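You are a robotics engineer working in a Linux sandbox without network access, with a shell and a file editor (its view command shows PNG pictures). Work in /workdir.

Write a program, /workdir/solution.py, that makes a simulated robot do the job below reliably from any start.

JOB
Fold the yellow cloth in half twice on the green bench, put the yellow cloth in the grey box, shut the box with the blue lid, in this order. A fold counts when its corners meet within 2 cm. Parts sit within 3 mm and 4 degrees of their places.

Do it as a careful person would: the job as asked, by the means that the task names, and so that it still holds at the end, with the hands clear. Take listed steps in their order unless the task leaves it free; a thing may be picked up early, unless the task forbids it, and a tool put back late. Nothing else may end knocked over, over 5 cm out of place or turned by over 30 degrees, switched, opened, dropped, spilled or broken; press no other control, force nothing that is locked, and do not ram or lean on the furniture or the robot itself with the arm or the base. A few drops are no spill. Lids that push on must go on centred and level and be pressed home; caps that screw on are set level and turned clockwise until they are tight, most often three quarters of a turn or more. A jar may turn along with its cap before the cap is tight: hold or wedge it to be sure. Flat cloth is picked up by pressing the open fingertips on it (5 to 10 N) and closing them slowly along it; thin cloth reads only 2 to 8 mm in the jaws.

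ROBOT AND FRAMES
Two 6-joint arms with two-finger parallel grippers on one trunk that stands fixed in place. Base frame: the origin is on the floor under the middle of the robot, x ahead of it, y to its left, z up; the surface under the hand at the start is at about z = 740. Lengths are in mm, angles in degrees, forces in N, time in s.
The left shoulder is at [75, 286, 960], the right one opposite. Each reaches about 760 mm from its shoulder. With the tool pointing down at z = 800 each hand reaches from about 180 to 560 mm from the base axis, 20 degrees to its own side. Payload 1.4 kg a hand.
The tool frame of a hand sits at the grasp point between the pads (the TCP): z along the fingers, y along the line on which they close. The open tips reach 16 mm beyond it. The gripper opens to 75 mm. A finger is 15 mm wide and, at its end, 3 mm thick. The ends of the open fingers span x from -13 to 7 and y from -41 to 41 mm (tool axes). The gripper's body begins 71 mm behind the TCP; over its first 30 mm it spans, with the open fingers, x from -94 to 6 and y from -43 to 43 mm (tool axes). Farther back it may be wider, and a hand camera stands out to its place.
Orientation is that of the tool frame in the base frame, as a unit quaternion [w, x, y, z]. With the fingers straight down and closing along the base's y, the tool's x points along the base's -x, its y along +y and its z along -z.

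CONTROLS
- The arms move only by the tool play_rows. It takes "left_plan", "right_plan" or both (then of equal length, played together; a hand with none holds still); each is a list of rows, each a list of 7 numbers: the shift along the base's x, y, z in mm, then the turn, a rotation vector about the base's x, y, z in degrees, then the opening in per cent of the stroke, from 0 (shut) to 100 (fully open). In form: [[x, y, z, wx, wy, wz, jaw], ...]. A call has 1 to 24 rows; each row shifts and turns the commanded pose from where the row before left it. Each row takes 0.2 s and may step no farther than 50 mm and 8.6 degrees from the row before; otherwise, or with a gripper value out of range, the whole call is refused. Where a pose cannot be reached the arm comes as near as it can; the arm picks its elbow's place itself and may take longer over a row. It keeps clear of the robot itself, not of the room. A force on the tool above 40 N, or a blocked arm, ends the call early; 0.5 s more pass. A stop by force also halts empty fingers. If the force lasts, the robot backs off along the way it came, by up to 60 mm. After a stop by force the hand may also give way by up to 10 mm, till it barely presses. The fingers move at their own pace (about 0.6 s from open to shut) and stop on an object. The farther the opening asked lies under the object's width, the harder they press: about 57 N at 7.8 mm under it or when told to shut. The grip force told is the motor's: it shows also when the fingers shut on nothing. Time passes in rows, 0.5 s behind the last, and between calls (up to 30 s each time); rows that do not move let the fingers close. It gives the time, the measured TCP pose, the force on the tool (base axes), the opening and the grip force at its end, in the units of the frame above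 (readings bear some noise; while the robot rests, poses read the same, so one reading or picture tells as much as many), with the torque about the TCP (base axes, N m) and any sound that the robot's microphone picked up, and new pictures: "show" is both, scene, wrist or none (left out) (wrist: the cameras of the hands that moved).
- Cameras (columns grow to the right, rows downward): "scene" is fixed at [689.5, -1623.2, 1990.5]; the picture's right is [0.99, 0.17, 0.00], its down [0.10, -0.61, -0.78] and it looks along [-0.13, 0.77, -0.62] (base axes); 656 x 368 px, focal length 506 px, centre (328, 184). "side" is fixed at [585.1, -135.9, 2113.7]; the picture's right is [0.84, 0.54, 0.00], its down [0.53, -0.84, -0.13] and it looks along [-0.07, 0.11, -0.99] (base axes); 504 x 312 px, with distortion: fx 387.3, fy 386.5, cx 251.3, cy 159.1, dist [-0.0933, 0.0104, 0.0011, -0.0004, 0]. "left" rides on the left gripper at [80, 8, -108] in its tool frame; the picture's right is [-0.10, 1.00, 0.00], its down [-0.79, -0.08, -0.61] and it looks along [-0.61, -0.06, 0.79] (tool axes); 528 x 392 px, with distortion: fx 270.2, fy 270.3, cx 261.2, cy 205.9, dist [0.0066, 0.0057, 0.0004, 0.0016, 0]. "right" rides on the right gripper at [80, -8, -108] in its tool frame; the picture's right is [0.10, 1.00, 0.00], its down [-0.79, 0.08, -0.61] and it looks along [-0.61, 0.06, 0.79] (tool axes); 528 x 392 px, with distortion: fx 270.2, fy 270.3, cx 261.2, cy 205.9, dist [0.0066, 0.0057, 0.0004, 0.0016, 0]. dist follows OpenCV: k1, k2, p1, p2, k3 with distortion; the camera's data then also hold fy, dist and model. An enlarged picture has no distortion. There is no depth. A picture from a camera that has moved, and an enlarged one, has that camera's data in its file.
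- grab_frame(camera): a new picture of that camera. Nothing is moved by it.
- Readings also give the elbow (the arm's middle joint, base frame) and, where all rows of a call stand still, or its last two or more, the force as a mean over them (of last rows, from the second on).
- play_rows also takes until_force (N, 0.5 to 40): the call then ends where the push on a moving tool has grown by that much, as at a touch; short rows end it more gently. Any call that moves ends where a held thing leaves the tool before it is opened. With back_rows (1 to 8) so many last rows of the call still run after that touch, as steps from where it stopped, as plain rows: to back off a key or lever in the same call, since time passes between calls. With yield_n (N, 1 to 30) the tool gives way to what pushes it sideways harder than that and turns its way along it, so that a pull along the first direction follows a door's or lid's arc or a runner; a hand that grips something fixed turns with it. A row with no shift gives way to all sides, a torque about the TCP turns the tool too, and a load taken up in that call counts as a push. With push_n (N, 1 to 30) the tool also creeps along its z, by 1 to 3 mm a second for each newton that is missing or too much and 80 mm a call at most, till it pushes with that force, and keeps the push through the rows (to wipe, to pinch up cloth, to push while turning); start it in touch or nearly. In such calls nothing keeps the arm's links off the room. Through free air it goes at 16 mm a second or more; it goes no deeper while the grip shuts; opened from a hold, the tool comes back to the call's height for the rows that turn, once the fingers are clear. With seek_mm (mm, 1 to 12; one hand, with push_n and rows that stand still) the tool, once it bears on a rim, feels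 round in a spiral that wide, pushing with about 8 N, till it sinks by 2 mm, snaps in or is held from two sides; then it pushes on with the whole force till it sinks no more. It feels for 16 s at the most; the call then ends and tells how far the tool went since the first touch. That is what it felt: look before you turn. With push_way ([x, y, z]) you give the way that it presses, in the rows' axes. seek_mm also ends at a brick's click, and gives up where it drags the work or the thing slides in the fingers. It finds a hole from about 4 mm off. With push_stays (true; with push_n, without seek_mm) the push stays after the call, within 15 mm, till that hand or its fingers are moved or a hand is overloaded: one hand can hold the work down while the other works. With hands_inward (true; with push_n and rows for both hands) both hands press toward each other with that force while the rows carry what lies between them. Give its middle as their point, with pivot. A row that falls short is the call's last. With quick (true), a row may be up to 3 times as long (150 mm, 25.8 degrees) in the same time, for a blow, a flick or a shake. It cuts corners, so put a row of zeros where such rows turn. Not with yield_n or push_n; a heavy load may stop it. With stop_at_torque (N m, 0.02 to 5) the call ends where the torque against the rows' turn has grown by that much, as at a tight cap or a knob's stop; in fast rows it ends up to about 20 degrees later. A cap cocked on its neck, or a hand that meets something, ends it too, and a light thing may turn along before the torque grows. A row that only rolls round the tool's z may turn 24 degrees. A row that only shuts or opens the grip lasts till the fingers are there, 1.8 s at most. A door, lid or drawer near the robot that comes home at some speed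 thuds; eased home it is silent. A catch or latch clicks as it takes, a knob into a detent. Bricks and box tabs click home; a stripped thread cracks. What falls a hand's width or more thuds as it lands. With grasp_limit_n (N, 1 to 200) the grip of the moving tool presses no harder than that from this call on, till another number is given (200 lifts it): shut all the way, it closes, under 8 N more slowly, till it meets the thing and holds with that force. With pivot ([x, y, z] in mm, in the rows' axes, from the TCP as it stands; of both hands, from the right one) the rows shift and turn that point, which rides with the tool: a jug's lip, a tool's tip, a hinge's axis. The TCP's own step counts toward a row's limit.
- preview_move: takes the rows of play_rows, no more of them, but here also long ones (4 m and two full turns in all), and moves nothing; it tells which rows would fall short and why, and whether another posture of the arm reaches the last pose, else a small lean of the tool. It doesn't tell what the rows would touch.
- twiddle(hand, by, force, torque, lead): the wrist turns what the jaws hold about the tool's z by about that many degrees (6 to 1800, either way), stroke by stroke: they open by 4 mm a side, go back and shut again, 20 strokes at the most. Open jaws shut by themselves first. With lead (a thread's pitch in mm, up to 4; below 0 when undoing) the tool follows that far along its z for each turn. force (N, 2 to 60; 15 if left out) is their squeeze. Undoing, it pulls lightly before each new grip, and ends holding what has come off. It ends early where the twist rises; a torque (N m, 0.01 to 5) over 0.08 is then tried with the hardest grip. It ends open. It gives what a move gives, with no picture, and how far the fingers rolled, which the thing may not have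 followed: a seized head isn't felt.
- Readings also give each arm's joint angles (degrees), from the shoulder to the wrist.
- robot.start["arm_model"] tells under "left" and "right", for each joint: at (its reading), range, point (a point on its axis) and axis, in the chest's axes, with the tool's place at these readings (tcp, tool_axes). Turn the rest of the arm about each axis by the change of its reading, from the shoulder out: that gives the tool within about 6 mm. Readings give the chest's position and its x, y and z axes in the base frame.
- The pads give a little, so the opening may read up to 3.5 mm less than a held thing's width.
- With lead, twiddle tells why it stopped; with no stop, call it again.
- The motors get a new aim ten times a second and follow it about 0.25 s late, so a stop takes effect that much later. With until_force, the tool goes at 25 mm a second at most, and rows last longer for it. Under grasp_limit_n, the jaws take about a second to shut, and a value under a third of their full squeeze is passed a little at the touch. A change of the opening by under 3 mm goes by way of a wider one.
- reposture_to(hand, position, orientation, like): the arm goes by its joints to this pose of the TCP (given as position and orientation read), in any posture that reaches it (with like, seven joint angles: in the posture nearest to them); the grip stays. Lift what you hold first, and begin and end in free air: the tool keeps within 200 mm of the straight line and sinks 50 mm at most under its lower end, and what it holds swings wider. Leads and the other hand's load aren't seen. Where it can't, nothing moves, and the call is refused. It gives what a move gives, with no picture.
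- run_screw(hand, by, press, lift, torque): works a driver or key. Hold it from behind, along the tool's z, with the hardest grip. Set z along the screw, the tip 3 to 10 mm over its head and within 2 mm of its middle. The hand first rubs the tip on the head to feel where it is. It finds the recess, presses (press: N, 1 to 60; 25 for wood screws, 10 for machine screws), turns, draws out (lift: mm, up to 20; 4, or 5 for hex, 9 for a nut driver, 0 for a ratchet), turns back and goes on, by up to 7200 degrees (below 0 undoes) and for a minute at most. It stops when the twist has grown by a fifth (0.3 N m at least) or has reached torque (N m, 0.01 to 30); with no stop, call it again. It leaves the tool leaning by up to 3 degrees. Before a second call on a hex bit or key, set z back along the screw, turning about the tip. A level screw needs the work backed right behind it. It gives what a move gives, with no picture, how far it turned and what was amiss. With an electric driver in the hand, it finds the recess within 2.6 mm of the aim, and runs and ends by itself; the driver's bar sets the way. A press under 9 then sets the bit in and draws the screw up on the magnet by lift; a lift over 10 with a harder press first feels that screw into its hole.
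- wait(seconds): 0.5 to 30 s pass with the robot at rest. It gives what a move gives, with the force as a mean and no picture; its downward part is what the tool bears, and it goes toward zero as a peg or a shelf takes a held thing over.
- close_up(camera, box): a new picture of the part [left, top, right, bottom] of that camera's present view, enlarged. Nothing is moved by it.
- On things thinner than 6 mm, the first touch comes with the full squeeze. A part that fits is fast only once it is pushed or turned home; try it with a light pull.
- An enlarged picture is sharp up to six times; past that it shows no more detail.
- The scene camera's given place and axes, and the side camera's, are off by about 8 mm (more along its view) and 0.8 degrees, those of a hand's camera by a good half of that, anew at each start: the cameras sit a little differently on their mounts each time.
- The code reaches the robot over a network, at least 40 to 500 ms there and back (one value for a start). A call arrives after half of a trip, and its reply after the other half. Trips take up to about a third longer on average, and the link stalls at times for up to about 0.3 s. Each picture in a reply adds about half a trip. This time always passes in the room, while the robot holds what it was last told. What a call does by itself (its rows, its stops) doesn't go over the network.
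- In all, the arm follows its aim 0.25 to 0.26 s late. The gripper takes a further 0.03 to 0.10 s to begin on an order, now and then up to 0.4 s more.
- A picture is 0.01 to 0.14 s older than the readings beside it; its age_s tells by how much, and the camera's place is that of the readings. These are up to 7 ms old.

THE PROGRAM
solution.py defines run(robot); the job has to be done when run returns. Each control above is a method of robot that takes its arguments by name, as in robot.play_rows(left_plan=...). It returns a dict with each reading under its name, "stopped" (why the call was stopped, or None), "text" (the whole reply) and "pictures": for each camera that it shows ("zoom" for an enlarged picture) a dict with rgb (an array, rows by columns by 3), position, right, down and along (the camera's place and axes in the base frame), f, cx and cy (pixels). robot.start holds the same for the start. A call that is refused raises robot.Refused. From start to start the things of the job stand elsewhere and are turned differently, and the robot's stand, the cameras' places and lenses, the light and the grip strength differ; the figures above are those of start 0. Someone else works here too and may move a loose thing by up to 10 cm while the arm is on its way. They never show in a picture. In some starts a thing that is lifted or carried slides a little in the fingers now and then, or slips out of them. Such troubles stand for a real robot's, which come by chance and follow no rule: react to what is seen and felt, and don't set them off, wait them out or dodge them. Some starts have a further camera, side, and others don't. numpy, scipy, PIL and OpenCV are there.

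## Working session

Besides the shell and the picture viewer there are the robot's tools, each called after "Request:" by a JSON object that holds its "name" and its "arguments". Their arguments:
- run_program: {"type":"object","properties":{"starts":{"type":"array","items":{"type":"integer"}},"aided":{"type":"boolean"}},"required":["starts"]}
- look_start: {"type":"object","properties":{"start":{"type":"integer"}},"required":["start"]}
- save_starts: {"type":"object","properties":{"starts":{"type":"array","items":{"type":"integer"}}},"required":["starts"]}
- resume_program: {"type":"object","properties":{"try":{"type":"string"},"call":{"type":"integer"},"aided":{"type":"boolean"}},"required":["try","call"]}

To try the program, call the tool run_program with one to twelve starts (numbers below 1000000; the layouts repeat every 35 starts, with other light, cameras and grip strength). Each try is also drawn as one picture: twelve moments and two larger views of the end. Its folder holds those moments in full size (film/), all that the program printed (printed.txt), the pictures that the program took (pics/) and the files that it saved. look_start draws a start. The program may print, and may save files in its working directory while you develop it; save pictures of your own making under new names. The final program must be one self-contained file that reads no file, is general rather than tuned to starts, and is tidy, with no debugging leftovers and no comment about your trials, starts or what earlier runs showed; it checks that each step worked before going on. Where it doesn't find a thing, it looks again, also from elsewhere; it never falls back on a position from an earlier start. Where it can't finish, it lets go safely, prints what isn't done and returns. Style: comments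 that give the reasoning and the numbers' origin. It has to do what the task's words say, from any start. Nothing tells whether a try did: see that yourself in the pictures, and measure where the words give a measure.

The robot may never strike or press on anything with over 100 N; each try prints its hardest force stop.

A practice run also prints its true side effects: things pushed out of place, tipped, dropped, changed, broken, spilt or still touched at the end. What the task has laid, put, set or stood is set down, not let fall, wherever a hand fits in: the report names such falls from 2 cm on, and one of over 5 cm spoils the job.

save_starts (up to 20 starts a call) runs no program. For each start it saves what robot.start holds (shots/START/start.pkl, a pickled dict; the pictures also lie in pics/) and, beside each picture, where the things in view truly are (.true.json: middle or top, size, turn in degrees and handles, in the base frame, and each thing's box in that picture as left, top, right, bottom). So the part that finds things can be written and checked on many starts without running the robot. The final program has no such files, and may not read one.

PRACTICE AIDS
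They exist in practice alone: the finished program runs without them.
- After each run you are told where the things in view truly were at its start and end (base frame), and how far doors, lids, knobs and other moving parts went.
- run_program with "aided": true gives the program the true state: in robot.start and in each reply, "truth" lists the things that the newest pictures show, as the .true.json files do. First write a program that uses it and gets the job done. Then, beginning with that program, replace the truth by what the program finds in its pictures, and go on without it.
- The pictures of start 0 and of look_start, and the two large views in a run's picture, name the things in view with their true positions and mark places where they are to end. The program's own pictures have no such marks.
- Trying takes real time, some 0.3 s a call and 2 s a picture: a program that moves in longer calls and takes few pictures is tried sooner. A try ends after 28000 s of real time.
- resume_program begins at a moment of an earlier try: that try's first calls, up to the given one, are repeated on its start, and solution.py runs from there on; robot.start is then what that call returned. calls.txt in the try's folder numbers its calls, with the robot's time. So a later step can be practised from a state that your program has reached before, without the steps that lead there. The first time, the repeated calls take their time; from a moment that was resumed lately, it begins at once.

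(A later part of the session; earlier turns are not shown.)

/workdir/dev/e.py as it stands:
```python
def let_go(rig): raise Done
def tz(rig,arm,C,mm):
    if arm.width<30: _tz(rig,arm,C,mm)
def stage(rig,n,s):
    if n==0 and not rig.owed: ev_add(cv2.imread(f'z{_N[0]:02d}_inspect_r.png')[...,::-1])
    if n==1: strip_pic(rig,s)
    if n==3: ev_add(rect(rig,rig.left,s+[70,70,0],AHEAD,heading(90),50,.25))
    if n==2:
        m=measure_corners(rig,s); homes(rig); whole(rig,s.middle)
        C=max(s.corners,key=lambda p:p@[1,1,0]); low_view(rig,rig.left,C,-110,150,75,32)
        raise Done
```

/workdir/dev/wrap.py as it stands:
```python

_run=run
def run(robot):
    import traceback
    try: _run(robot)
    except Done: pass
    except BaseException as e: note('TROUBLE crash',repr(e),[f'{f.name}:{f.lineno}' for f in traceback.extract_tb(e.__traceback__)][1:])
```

```bash
cd /workdir && wc -l src/*.py dev/wrap.py dev/e.py && cat src/c_cloth.py
```

```text
  702 src/a_base.py
  118 src/b_job.py
  477 src/c_cloth.py
  172 src/d_lid.py
  164 src/dbg.py
    7 dev/wrap.py
   11 dev/e.py
 1651 total
def pair(rig, middle, angle, span, tilts, lean=0.0):
    across = heading(angle + 90)
    return {arm: (middle + arm.side * span / 2 * across, turn(-lean * across) @ hand_axes(angle - 90 * arm.side, tilt))
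            for arm, tilt in zip(rig.arms, tilts)}


def in_reach(poses, spare):
    return all(arm.reaches(tip + 8 * UP + spare * way, rot, 4.0)
               for arm, (tip, rot) in poses.items() for way in (unit((tip - arm.base) * [1, 1, 0]), -AHEAD))


def pinch(rig, grips, opening):
    """Shuts the pressing fingers slowly; where they stall on the way, presses less and shuts them again."""
    for lift in (0, 2):
        if lift:
            note("stalled", [arm.width for arm in grips])  #D
            rig.move([shifted(grips, lift * UP)], 40)
        rig.hold(list(grips), list(np.linspace(opening, 0, 2 + int(opening / 6))[1:]) + [0, 0])
        opening = max(arm.width for arm in grips)
        if opening < 14:
            break
    for arm in grips:
        arm.trim = np.zeros(6)


def part(rig, poses):
    """Takes the hands up and away from each other."""
    rig.move([raised({arm: (tip + 40 * rot[:, 0] * [1, 1, 0], rot) for arm, (tip, rot) in poses.items()}, 70)], 70)


def unpinch(rig, grips, opening, force):
    rig.press(grips, force)
    rig.hold(list(grips), list(np.linspace(0, opening + 8, 8)[1:]) + [opening + 8])
    rig.move([grips, raised(grips, 30)], 70)
    part(rig, shifted(grips, 30 * UP))


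def carry(rig, stations, speed):
    rig.move([eased(poses) for poses in stations], speed)
    show(rig, "carry", list(stations[0]), stations[-1])  #D
    if min(arm.width for arm in stations[0]) < EMPTY:
        raise Trouble("the cloth slipped out of the fingers")


def sheet_line(sheet):
    left = sheet.facing(heading(90))
    ends = [sheet.on_edge(k) - 12 * sheet.normals[k] for k in (left, (left + 2) % 4)]
    line = ends[0] - ends[1]
    return (ends[0] + ends[1]) / 2 + UP, bearing(line) - 90, np.linalg.norm(line)


def sheet_tilts(rig, middle, angle, span, spare):
    return next((np.array(tilts, float) for tilts in ((15, 15), (24, 15), (15, 24), (24, 24))
                 if in_reach(pair(rig, middle, angle, span, tilts), spare)), None)


def drag(rig, stations, force):
    """Slides the cloth over the bench under the fingertips."""
    stations = [eased(poses) for poses in stations]
    rig.travel(raised(stations[0], 80), 20)
    rig.move([raised(stations[0], 7)], 70)
    rig.press(stations[0], force)
    tracks = {arm: [arm.order(*b[arm], force * (0.7 * unit(b[arm][0] - a[arm][0]) - UP)) for a, b in zip(stations, stations[1:])]
              for arm in stations[0]}
    rig.follow(tracks, 50)
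    show(rig, "dragged", list(tracks), stations[-1])  #D
    rig.move([stations[-1], raised(stations[-1], 80)], 70)


def sheet_site(rig, sheet):
    room = rig.room()
    ring = np.array([rig.size / math.sqrt(2) * heading(angle) for angle in range(0, 360, 6)])
    sites = [np.array([x, y, rig.bench]) for x in range(390, 490, 10) for y in range(-120, 125, 5)]
    site = min(sites, key=lambda site: 3 * max(0, 10 - rig.gap(site + ring)) + 0.5 * max(0, -room(site + ring).min())
               + 0.1 * np.linalg.norm(site - sheet.middle))
    note("spin site", site, rig.gap(site + ring), room(site + ring).min())  #D
    return site


def draw_near(rig, sheet, site):
    near = sheet.facing(-AHEAD)
    poses = {arm: (sheet.on_edge(near, 0.5 - 0.37 * arm.side) - 15 * sheet.normals[near] + UP, hand_axes(0, 25)) for arm in rig.arms}
    rig.places["cloth"] = site
    drag(rig, [shifted(poses, t * (site - sheet.middle)) for t in np.linspace(0, 1, 6)], 5)


def turn_sheet(rig, sheet):
    site = sheet_site(rig, sheet)
    if sheet.middle[0] - site[0] > 50:
        draw_near(rig, sheet, site)
        return
    yaw, stations = bearing(packet_ahead(sheet)), []
    for t in np.linspace(0, 1, 13):
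        middle = sheet.middle + min(1, 3 * t) * (site - sheet.middle) + UP
        angle = (1 - t) * yaw + (t - 0.5) * rig.owed
        stations.append({arm: (middle + arm.side * 135 * heading(angle + 90), hand_axes(angle)) for arm in rig.arms})
    rig.places["cloth"], rig.owed = site, 0
    drag(rig, stations, 4)


def strip_laying(rig, site, angle, span):
    way, across, drop, drag = heading(angle), heading(angle + 90), rig.size / 2 - 3, P["drag1"]
    end, path = site + way * (drop - rig.size / 4), []
    for back, high, aside, slope, lean in (
            (drop + drag + 10, drop + 15, P["sa"] + P["sb"], P["slope1"], 0), (drop + drag - 5, drop - 8, P["sb"], P["slope1"], 6),
            (drag + 20, 30, 0, 0, 10), (drag, 20, 0, 0, 10), (0, 16, 0, 0, 10)):
        poses = pair(rig, end - back * way + high * UP + aside * across, angle, span, (10, 10), -lean)
        path.append({arm: (tip - UP * arm.side * slope / 2, turn(UP * toe) @ rot) for (arm, (tip, rot)), toe in zip(poses.items(), P["toes"])})
    return path


def strip_site(rig):
    room, size, sites = rig.room(), rig.size, []
    for angle in (-40, -45, -50):
        way, across = heading(angle), heading(angle + 90)
        rim = np.array([a * way + b * across for a in (-size / 4 - P["drag1"], -size / 4, 0, size / 4)
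                        for b in np.linspace(-size / 2, size / 2, 9)])
        for x in range(380, 510, 10):
            for y in range(-100, 110, 10):
                site = np.array([x, y, rig.bench])
                grips = pair(rig, site + UP, angle + 90, size / 2 - 15, (P["near"], P["far"]))
                if rig.gap(hull([grips], STROKE)) > 15 and in_reach(grips, 12):
                    cost = (1.5 * max(0, 12 - room(site + rim[9:]).min()) + 2 * max(0, 12 - rig.gap(site + rim))
                            + 0.5 * abs(abs(angle) - 45) + 0.1 * math.hypot(x - 410, y - 10))
                    sites.append((cost, site, angle))
    plans = []
    for cost, site, angle in sorted(sites, key=lambda choice: choice[0]):
        path = strip_laying(rig, site, angle, size - 16)
        path.append(shifted(path[-1], 30 * heading(angle) - 10 * UP))
        strain = max(arm.ease(*pose)[1] for poses in path[::5] for arm, pose in poses.items())
        if strain < np.inf:
            path = [eased(poses) for poses in path]
            if rig.gap(hull(path, 30)) > 12:
                plans.append((cost + 0.5 * strain, site, angle, path))
        if len(plans) == 30:
            break
    for cost, site, angle, path in sorted(plans, key=lambda plan: plan[0]):
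        if rig.allows(path):
            note("strip site", cost, site, angle)  #D
            return site, angle
    raise Trouble("there is no room to lay the cloth")


def reaches_from(rig, arm, inward, way):
    start = arm.tip() * [1, 1, 0] + UP * (rig.bench + 2) + inward
    view = rig.look(arm)
    return [extent(view, start, sign * way) for sign in (-1, 1)]


def fold_sheet(rig, sheet):
    middle, angle, span = sheet_line(sheet)
    tilts, opening = sheet_tilts(rig, middle, angle, span, 4), P["open1"]
    if tilts is None:
        draw_near(rig, sheet, sheet_site(rig, sheet))
        return
    rig.travel(raised(pair(rig, middle, angle, span + 40, tilts), 100), opening)
    site, final = strip_site(rig)
    views = [rig.look(arm) for arm in rig.arms]
    if not lies_still(views, sheet):
        raise Trouble("the cloth has been moved")
    sheet = trace_sheet(views, rig.bench, 1.5, sheet.corners)
    middle, angle, span = sheet_line(sheet)
    grips = pair(rig, middle, angle, span, tilts)
    grips = {arm: (tip + off * heading(angle), rot) for (arm, (tip, rot)), off in zip(grips.items(), P["offs"])}
    rig.move([raised(grips, 60), shifted(grips, 7 * UP)], 80)
    rig.settle(shifted(grips, 7 * UP))
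    if not lies_still([rig.look(arm) for arm in rig.arms], sheet):
        raise Trouble("the cloth has been moved")
    rig.press(grips, 7)
    pinch(rig, grips, opening)
    flaps = [length for arm in rig.arms for length in reaches_from(rig, arm, -14 * arm.side * heading(angle + 90), heading(angle))]
    note("extent", flaps, [arm.width for arm in rig.arms])  #D
    if not all(EMPTY < arm.width < 10 for arm in rig.arms):
        unpinch(rig, grips, opening, 7)
        raise Trouble("the fingers did not get the cloth")
    rig.move([grips], 80)
    span = max(span + 8, rig.size - 20)
    path = strip_laying(rig, site, final, span)
    over = np.mean([tip for tip, _ in path[0].values()], axis=0)
    top = over[2] - middle[2]
    carry(rig, [pair(rig, middle + high * UP, angle, span, tilts) for high in (15, 60, 100, top)], 70)
    start = middle + top * UP
    carry(rig, [pair(rig, start + t * (over - start) + 35 * math.sin(math.pi * t) ** 0.5 * UP, angle + t * (final - angle),
                     span, tilts + t * (10 - tilts)) for t in (0.15, 0.5, 0.85)] + [path[0]], 90)
    rig.places["cloth"] = site
    carry(rig, path[1:], 50)
    way, jaws = heading(final), [5, 10, 16, 24, 30]
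    track = [eased(shifted(path[-1], way * jaw / 2)) for jaw in jaws]
    rig.play({arm: [arm.order(*poses[arm]) for poses in track] for arm in rig.arms}, jaws)
    end = shifted(path[-1], way * (15 + P["push"]) - P["down"] * UP)
    rig.move([eased(end), raised(end, 22), raised(end, 70)], 60)


def packet_laying(rig, site, span):
    drop, drag = rig.size / 2 - 32, P["drag"]
    end, path = site - AHEAD * (drop - rig.size / 4), []
    for back, high, aside, lean, slope in (
            (drop + drag + 10, drop + 12, P["diag"], 22, 0), (drop + drag - 30, drop - 14, P["diag"], 26, P["slope"]),
            (drag - 5, 34, 0, 45, P["slope"]), (drag - 30, 22, 0, 45, 0), (0, 16, 0, 45, 0)):
        poses = pair(rig, end + [back, aside, high], P["twist"] * (high > 50), span - P["slack"], (P["ct"], P["ct"]), lean)
        path.append({arm: (tip - UP * arm.side * slope / 2, turn(UP * toe) @ rot) for (arm, (tip, rot)), toe in zip(poses.items(), P["toes2"])})
    return path


def packet_site(rig):
    room, box, quarter = rig.room(), rig.places["box"], rig.size / 4
    rim = np.array([[a, b, 0] for a in (-quarter, 0, quarter, quarter + P["drag"]) for b in (-quarter, 0, quarter + 10)])
    wanted = np.array([np.clip(box[0][0], 440, 460), max(-30, box[0][1] + BOX.half + quarter + 150), rig.bench])
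    sites = [wanted + [x, y, 0] for x in range(-30, 40, 10) for y in range(-40, 70, 10)]
    sites.sort(key=lambda site: 3 * max(0, 20 - room(site + rim).min()) + np.linalg.norm(site - wanted))
    for site in sites[:30]:
        path = [eased(poses) for poses in packet_laying(rig, site, 2 * quarter - 30)]
        if rig.gap(hull(path, 30)) > 10 and rig.allows(path):
            note("packet site", site, site - wanted)  #D
            return site
    raise Trouble("there is no room to lay the cloth")


def strip_ends(rig, strip):
    """The middles of the strip's open edge (left hand) and of its spine (right hand), and the way between them."""
    near = strip.facing(heading(135))
    out = unit(strip.normals[near] - strip.normals[near - 2])
    centre = (strip.on_edge((near + 1) % 4) + strip.on_edge((near + 3) % 4)) / 2
    return {arm: centre + out * ((strip.on_edge(k % 4) - centre) @ out) + along * np.cross(out, UP)
            for arm, k, along in zip(rig.arms, (near, near + 2), P["al"])}, out


def strip_grips(rig, ends, insets, high, tilts=(30, 12)):
    edge, spine = ends.values()
    out = unit(edge - spine)
    a, b = edge - insets[0] * out, spine + insets[1] * out
    return eased(pair(rig, (a + b) / 2 + high * UP, bearing(out) - 90, (a - b) @ out, tilts))


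def pinch_strip(rig, ends, out):
    left, right = ends
    near = strip_grips(rig, ends, (-6, -4), 26)
    rig.move([near], 80)
    rig.settle(near, 2)
    for arm, inward in zip(ends, (-out, out)):
        view = rig.look(arm)
        shift = edge_shift(view, ends[arm], inward, 40, 1)
        keep(view.rgb, "edge")  #D
        note("edge again", arm.name, shift)  #D
        if shift is None and arm is left:
            raise Trouble("the cloth has been moved")
        ends[arm] = ends[arm] + (5.0 if shift is None else shift) * inward
    insets = P["i"], P["si"]
    grips = strip_grips(rig, ends, insets, 1)
    rig.move([shifted(grips, 9 * UP)], 60)
    rig.settle(shifted(grips, 9 * UP))
    rig.press({left: grips[left]}, P["f"])
    rig.press({right: grips[right]}, P["force"])
    pinch(rig, {right: grips[right]}, STROKE)
    note("extentr", reaches_from(rig, right, 30 * out, np.cross(out, UP))); tz(rig, right, right.tip() + 15 * out, 50)  #D
    span = np.linalg.norm(grips[left][0] - grips[right][0])
    slack = span - math.sqrt(span ** 2 - (STROKE / 2) ** 2 - P["h"] ** 2)
    rig.move([{right: strip_grips(rig, ends, (0, P["si"] + inward), high, (30, tilt))[right]}
              for inward, high, tilt in ((3, 1, 14), (slack, P["h"], 24))], 40)
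    tz(rig, left, ends[left] + 8 * UP, 50)  #D
    pinch(rig, {left: grips[left]}, STROKE)
    tz(rig, left, left.tip() + 15 * out, 50); note("yaws", [round(wrap(bearing(grips[a][1][:, 1]) - bearing(out) - 90, 180), 1) for a in rig.arms], round(bearing(out)))  #D
    flaps = [length for length in reaches_from(rig, left, -30 * out, np.cross(out, UP)) if length is not None]
    note("extents", flaps, left.width, right.width)  #D
    if not (2.4 < left.width < 14 and 1.5 < right.width < 14 and max(flaps, default=0) < rig.size / 2 - 14):
        unpinch(rig, grips, STROKE, P["force"])
        raise Trouble("the fingers did not get both layers")
    rig.move([{left: grips[left]}], 40)
    return grips


def fold_strip(rig, strip):
    if rig.places["box"] is None:
        locate(rig, BOX, rig.right)
    ends, out = strip_ends(rig, strip)
    rig.travel(strip_grips(rig, ends, (-10, -10), 70), STROKE)
    site = rig.site = packet_site(rig)
    a, b = (tip for tip, _ in pinch_strip(rig, ends, out).values())
    middle, angle, span = (a + b) / 2, bearing(out) - 90, np.linalg.norm(a - b)
    path = packet_laying(rig, site, span)
    over = np.mean([tip for tip, _ in path[0].values()], axis=0)
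    top = over[2] - middle[2]
    carry(rig, [pair(rig, middle + high * UP, angle, span, tilts) for high, tilts in ((30, (P["pt"][0], P["ct"])), (60, (P["ct"], P["ct"])), (100, (P["ct"], P["ct"])), (top, (P["ct"], P["ct"])))], 70)
    start = middle + top * UP
    carry(rig, [pair(rig, start + t * (over - start) + 25 * math.sin(math.pi * t) ** 0.5 * UP, (1 - t) * angle, span, (P["ct"], P["ct"]), t * 22)
                for t in (0.15, 0.5, 0.85)] + [path[0]], 90)
    rig.places["cloth"] = site
    carry(rig, path[1:], 50)
    stage(rig, 3, site)  #D
    rig.hold(rig.arms, [5, 10, 16, 16])
    backs, jaws = (5, 12, 20, 28, 36, 44, 50, 50), (18, 22, 28, 36, 44, 52, 56, 56)
    track = [eased({arm: (tip - back * rot[:, 2], rot) for arm, (tip, rot) in eased(path[-1]).items()}) for back in backs]
    rig.play({arm: [arm.order(*poses[arm]) for poses in track] for arm in rig.arms}, jaws)
    part(rig, track[-1])


def folds(rig, sheet):
    """How often the cloth is halved, by the lengths of its outline."""
    sides = sorted((sheet.lengths[:2] + sheet.lengths[2:]) / 2 / rig.size)
    if not all(0.4 < side < 0.6 or side > 0.85 for side in sides):
        raise Trouble("the cloth lies crumpled")
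    return sum(side < 0.6 for side in sides)


def fold(rig):
    if rig.size is None:
        sheet = survey(rig)
        bulges = sheet.bows[:, ::2] @ (2 / np.pi / np.arange(1, EDGE_TERMS + 1, 2))
        note("bulges", np.roll((bulges - np.roll(bulges, 2)) / 2, -sheet.facing(AHEAD)))  #D
        rig.owed = P["spin"]
    else:
        sheet = inspect(rig)
    count = folds(rig, sheet)
    stage(rig, count, sheet)  #D
    if count == 0 and rig.owed:
        turn_sheet(rig, sheet)
    elif count < 2:
        (fold_sheet, fold_strip)[count](rig, sheet)
    return count == 2


def outline_tips(rig, view, centre, ahead):
    """The pointed corners of the cloth's outline round a place, as (ahead, left) of it."""
    steps = np.arange(-50, 50, 0.25)
    grid = centre + steps[None, :, None] * ahead + steps[:, None, None] * np.cross(UP, ahead)
    pixels = np.clip(view.pixels(grid), 0, view.rgb.shape[1::-1])
    box = np.r_[pixels.min(axis=0), pixels.max(axis=0)].round().astype(int).tolist()
    zoom = View(rig.robot.close_up(camera=view.arm.name, box=box)["pictures"]["zoom"], view.arm)
    flat = cv2.remap(zoom.rgb, zoom.pixels(grid).reshape(*grid.shape[:2], 2).astype(np.float32), None,
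                     cv2.INTER_LINEAR, borderMode=cv2.BORDER_REPLICATE)
    red, _, blue = cv2.split(cv2.GaussianBlur(flat.astype(np.float32), (0, 0), 1.0))
    cloth = red - blue > max(15, 0.3 * np.percentile(red - blue, 90))
    if not 0.15 < cloth.mean() < 0.6:
        raise Trouble("the cloth has been moved")
    contour = max(cv2.findContours(cloth.astype(np.uint8), cv2.RETR_EXTERNAL, cv2.CHAIN_APPROX_NONE)[0], key=len)
    outline = ndimage.gaussian_filter1d(steps[contour[::-1, 0]], 1.5, axis=0, mode="wrap")
    ways = bearing((outline - np.roll(outline, 7, axis=0)).T)
    bend = wrap(np.roll(ways, -7) - ways)
    tips = outline[(bend > 28) & (bend == ndimage.maximum_filter1d(bend, 15, mode="wrap")) & (np.abs(outline).max(axis=1) < 46)]
    keep(flat, "tips"); tips_picture(flat, tips)  #D
    return tips


def corner_miss(tips):
    """How far the loose corners lie apart; below 0 where the top one has been drawn back too far."""
    if len(tips) < 2:
        return 0.0
    ahead, left = max((np.abs(a - b) for a in tips for b in tips), key=np.linalg.norm)
    return math.copysign(math.hypot(ahead, left), left - 1.5 * ahead)


def packet_ahead(packet):
    """The way from the packet's crease to its far edge, from all four edges."""
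    far = packet.facing(AHEAD)
    return unit(sum(turn(90 * k * UP) @ packet.normals[far - k] for k in range(4)))


def measure_corners(rig, packet):
    arm, ahead = rig.left, packet_ahead(packet)
    outward = turn(45 * UP) @ ahead
    centre = max(packet.corners, key=lambda corner: corner @ outward) - 12 * outward + 3 * UP
    goal = viewpoint(arm, centre, 200, -115, 0, 18)
    if goal is None:
        raise Trouble("the corners of the cloth are out of sight")
    view = view_from(rig, {arm: goal, rig.right: rig.home(rig.right)})[0]
    tips = outline_tips(rig, view, centre, ahead)
    note("tips", corner_miss(tips), np.round(tips).tolist())  #D
    return corner_miss(tips)


def spine_grip(arm, pin, inward, jaw, high=0.0):
    roll = math.degrees(math.asin(4 / max(jaw, 28)))
    return eased({arm: (pin - jaw / 2 * inward + high * UP, turn(roll * np.cross(inward, UP)) @ hand_axes(bearing(inward) - 90, 15))})


def take_packet(rig, packet, draw, opening):
    arm, inward = rig.right, np.cross(UP, packet_ahead(packet))
    spine = packet.middle + inward * ((packet.on_edge(packet.facing(-inward)) - packet.middle) @ inward)
    pin = spine + (opening - 6) * inward + 2 * UP
    rig.travel({**spine_grip(arm, pin, inward, opening, 70), rig.left: rig.home(rig.left)}, STROKE)
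    near = spine_grip(arm, pin - 8 * inward, inward, opening, 32)
    rig.move([near], 70)
    rig.settle(near, 2)
    shift = edge_shift(rig.look(arm), spine, inward, 25, 2)
    note("edge again", shift)  #D
    if shift is None:
        raise Trouble("the cloth has been moved")
    pin = pin + shift * inward
    near = spine_grip(arm, pin, inward, opening, 16)
    rig.move([near], 60, opening)
    rig.settle(near)
    rig.press(spine_grip(arm, pin, inward, opening), 5)
    jaws = list(np.linspace(opening, 0, 2 + opening // 5)[1:]) + [0, 0]
    track = [spine_grip(arm, pin - draw * (1 - jaw / opening) * inward, inward, max(jaw, 8)) for jaw in jaws]
    rig.play({arm: [arm.order(*poses[arm], 2 * inward - 5 * UP) for poses in track]}, jaws)
    note("gather", opening, draw, arm.width, (arm.tip() - pin) @ inward)  #D
    arm.trim = np.zeros(6)
    rig.move(track[-1:], 60)
    if not 2 < arm.width < 20:
        raise Trouble("the fingers did not get the cloth")
    return track[-1][arm][0], inward


def swing_packet(rig, grip, inward, over, final):
    """Peels the packet off the bench and takes it, hanging, to where the laying begins."""
    arm, yaw = rig.right, bearing(inward) - 90
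    rise = [grip + up * UP + along * inward for up, along in ((15, 0), (70, 10), (over[2] - grip[2] + 4, 30))]
    carry(rig, [{arm: (place, hand_axes(yaw, 15))} for place in rise], 70)
    carry(rig, [{arm: (rise[-1] + t * (over - rise[-1]), hand_axes(yaw + t * (final - yaw), 15))} for t in (0.25, 0.5, 0.75, 1)], 80)


def trail(end, final, stations):
    return [end + back * heading(final + 90) + high * UP for back, high in stations]


def lay_packet(rig, places, final):
    arm, rot = rig.right, hand_axes(final, 15)
    rig.places["cloth"] = places[-1] * [1, 1, 0] + rig.bench * UP + 30 * heading(final + 90)
    carry(rig, [{arm: (place, rot)} for place in places], 50)
    jaws = [10, 15, 20, 26, 32, 36, 36]
    track = [eased({arm: (places[-1] + (jaw - 8) / 2 * heading(final - 90) - 4 * UP, rot)}) for jaw in jaws]
    rig.play({arm: [arm.order(*poses[arm]) for poses in track]}, jaws)
    rig.move([raised(track[-1], 40), raised(track[-1], 80)], 60)


def rehang(rig, packet, draw):
    grip, inward = take_packet(rig, packet, draw, P["pw"])
    d = P["rdrag"]
    places = trail(rig.site - [0, 75 - P["pw"] + 12, 0], 0, ((105 + d, P["top"]), (100 + d, 100), (50 + d, 55), (20 + d / 2, 30), (0, 14)))
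    swing_packet(rig, grip, inward, places[0], 0)
    lay_packet(rig, places, 0)


def box_trail(rig, box):
    final = wrap(bearing(box[1][:, 0]), 90)
    end = box[0] * [1, 1, 0] + (rig.bench + 4) * UP + (42 - 0.7 * (P["pw2"] - 50)) * heading(final - 90)
    return trail(end, final, ((190, 120), (152, 100), (95, 78), (45, 45), (15, 24), (0, 14))), final


def pack(rig, packet, box, draw):
    arm = rig.right
    grip, inward = take_packet(rig, packet, draw, P["pw2"])
    places, final = box_trail(rig, box)
    swing_packet(rig, grip, inward, places[0], final)
    view = rig.look(arm)
    keep(view.rgb, "hang"); spot_slab([view], BOX, box[0][2]); trace_slab([view], BOX, box, [10, 10, 1.5, 0.2, 0.2, 5])  #D
    lay_packet(rig, places, final)


def tuck(rig, box, over):
    """Draws cloth that lies over the rim in, with a fingertip on the cloth inside."""
    arm = rig.right
    side = box[1] @ np.r_[np.clip(over[:2], -52, 52), 0]
    start = {arm: ((box[0] + side) * [1, 1, 0] + UP * (rig.bench + 10), hand_axes(0, 15))}
    end = shifted(start, -40 * unit(side))
    rig.travel(raised(start, 90), 0)
    rig.move([eased(start)], 50)
    rig.follow({arm: [arm.order(*eased(poses)[arm], -3 * UP) for poses in (start, end)]}, 30)
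    rig.move([raised(end, 10), raised(end, 90)], 60)


def stow(rig):
    box, view = locate(rig, BOX, rig.right)
    rows, columns = np.nonzero(ndimage.binary_opening(view.yellow, iterations=2))
    seen = (view.on_level(np.c_[columns, rows], box[0][2]) - box[0]) @ box[1]
    out = np.abs(seen[:, :2]).max(axis=1) - BOX.half
    note("in box", (out < -3).sum(), ((out > -3) & (out < 40)).sum(), out[out < 40].max() if (out < 40).any() else None)  #D
    if (out < -3).sum() < 2000:
        pack(rig, inspect(rig), box, 0)
        stage(rig, 4, None)  #D
        return False
    over = seen[(out > -3) & (out < 40)]
    if len(over) > 15:
        tuck(rig, box, over.mean(axis=0))
    return len(over) <= 15
```

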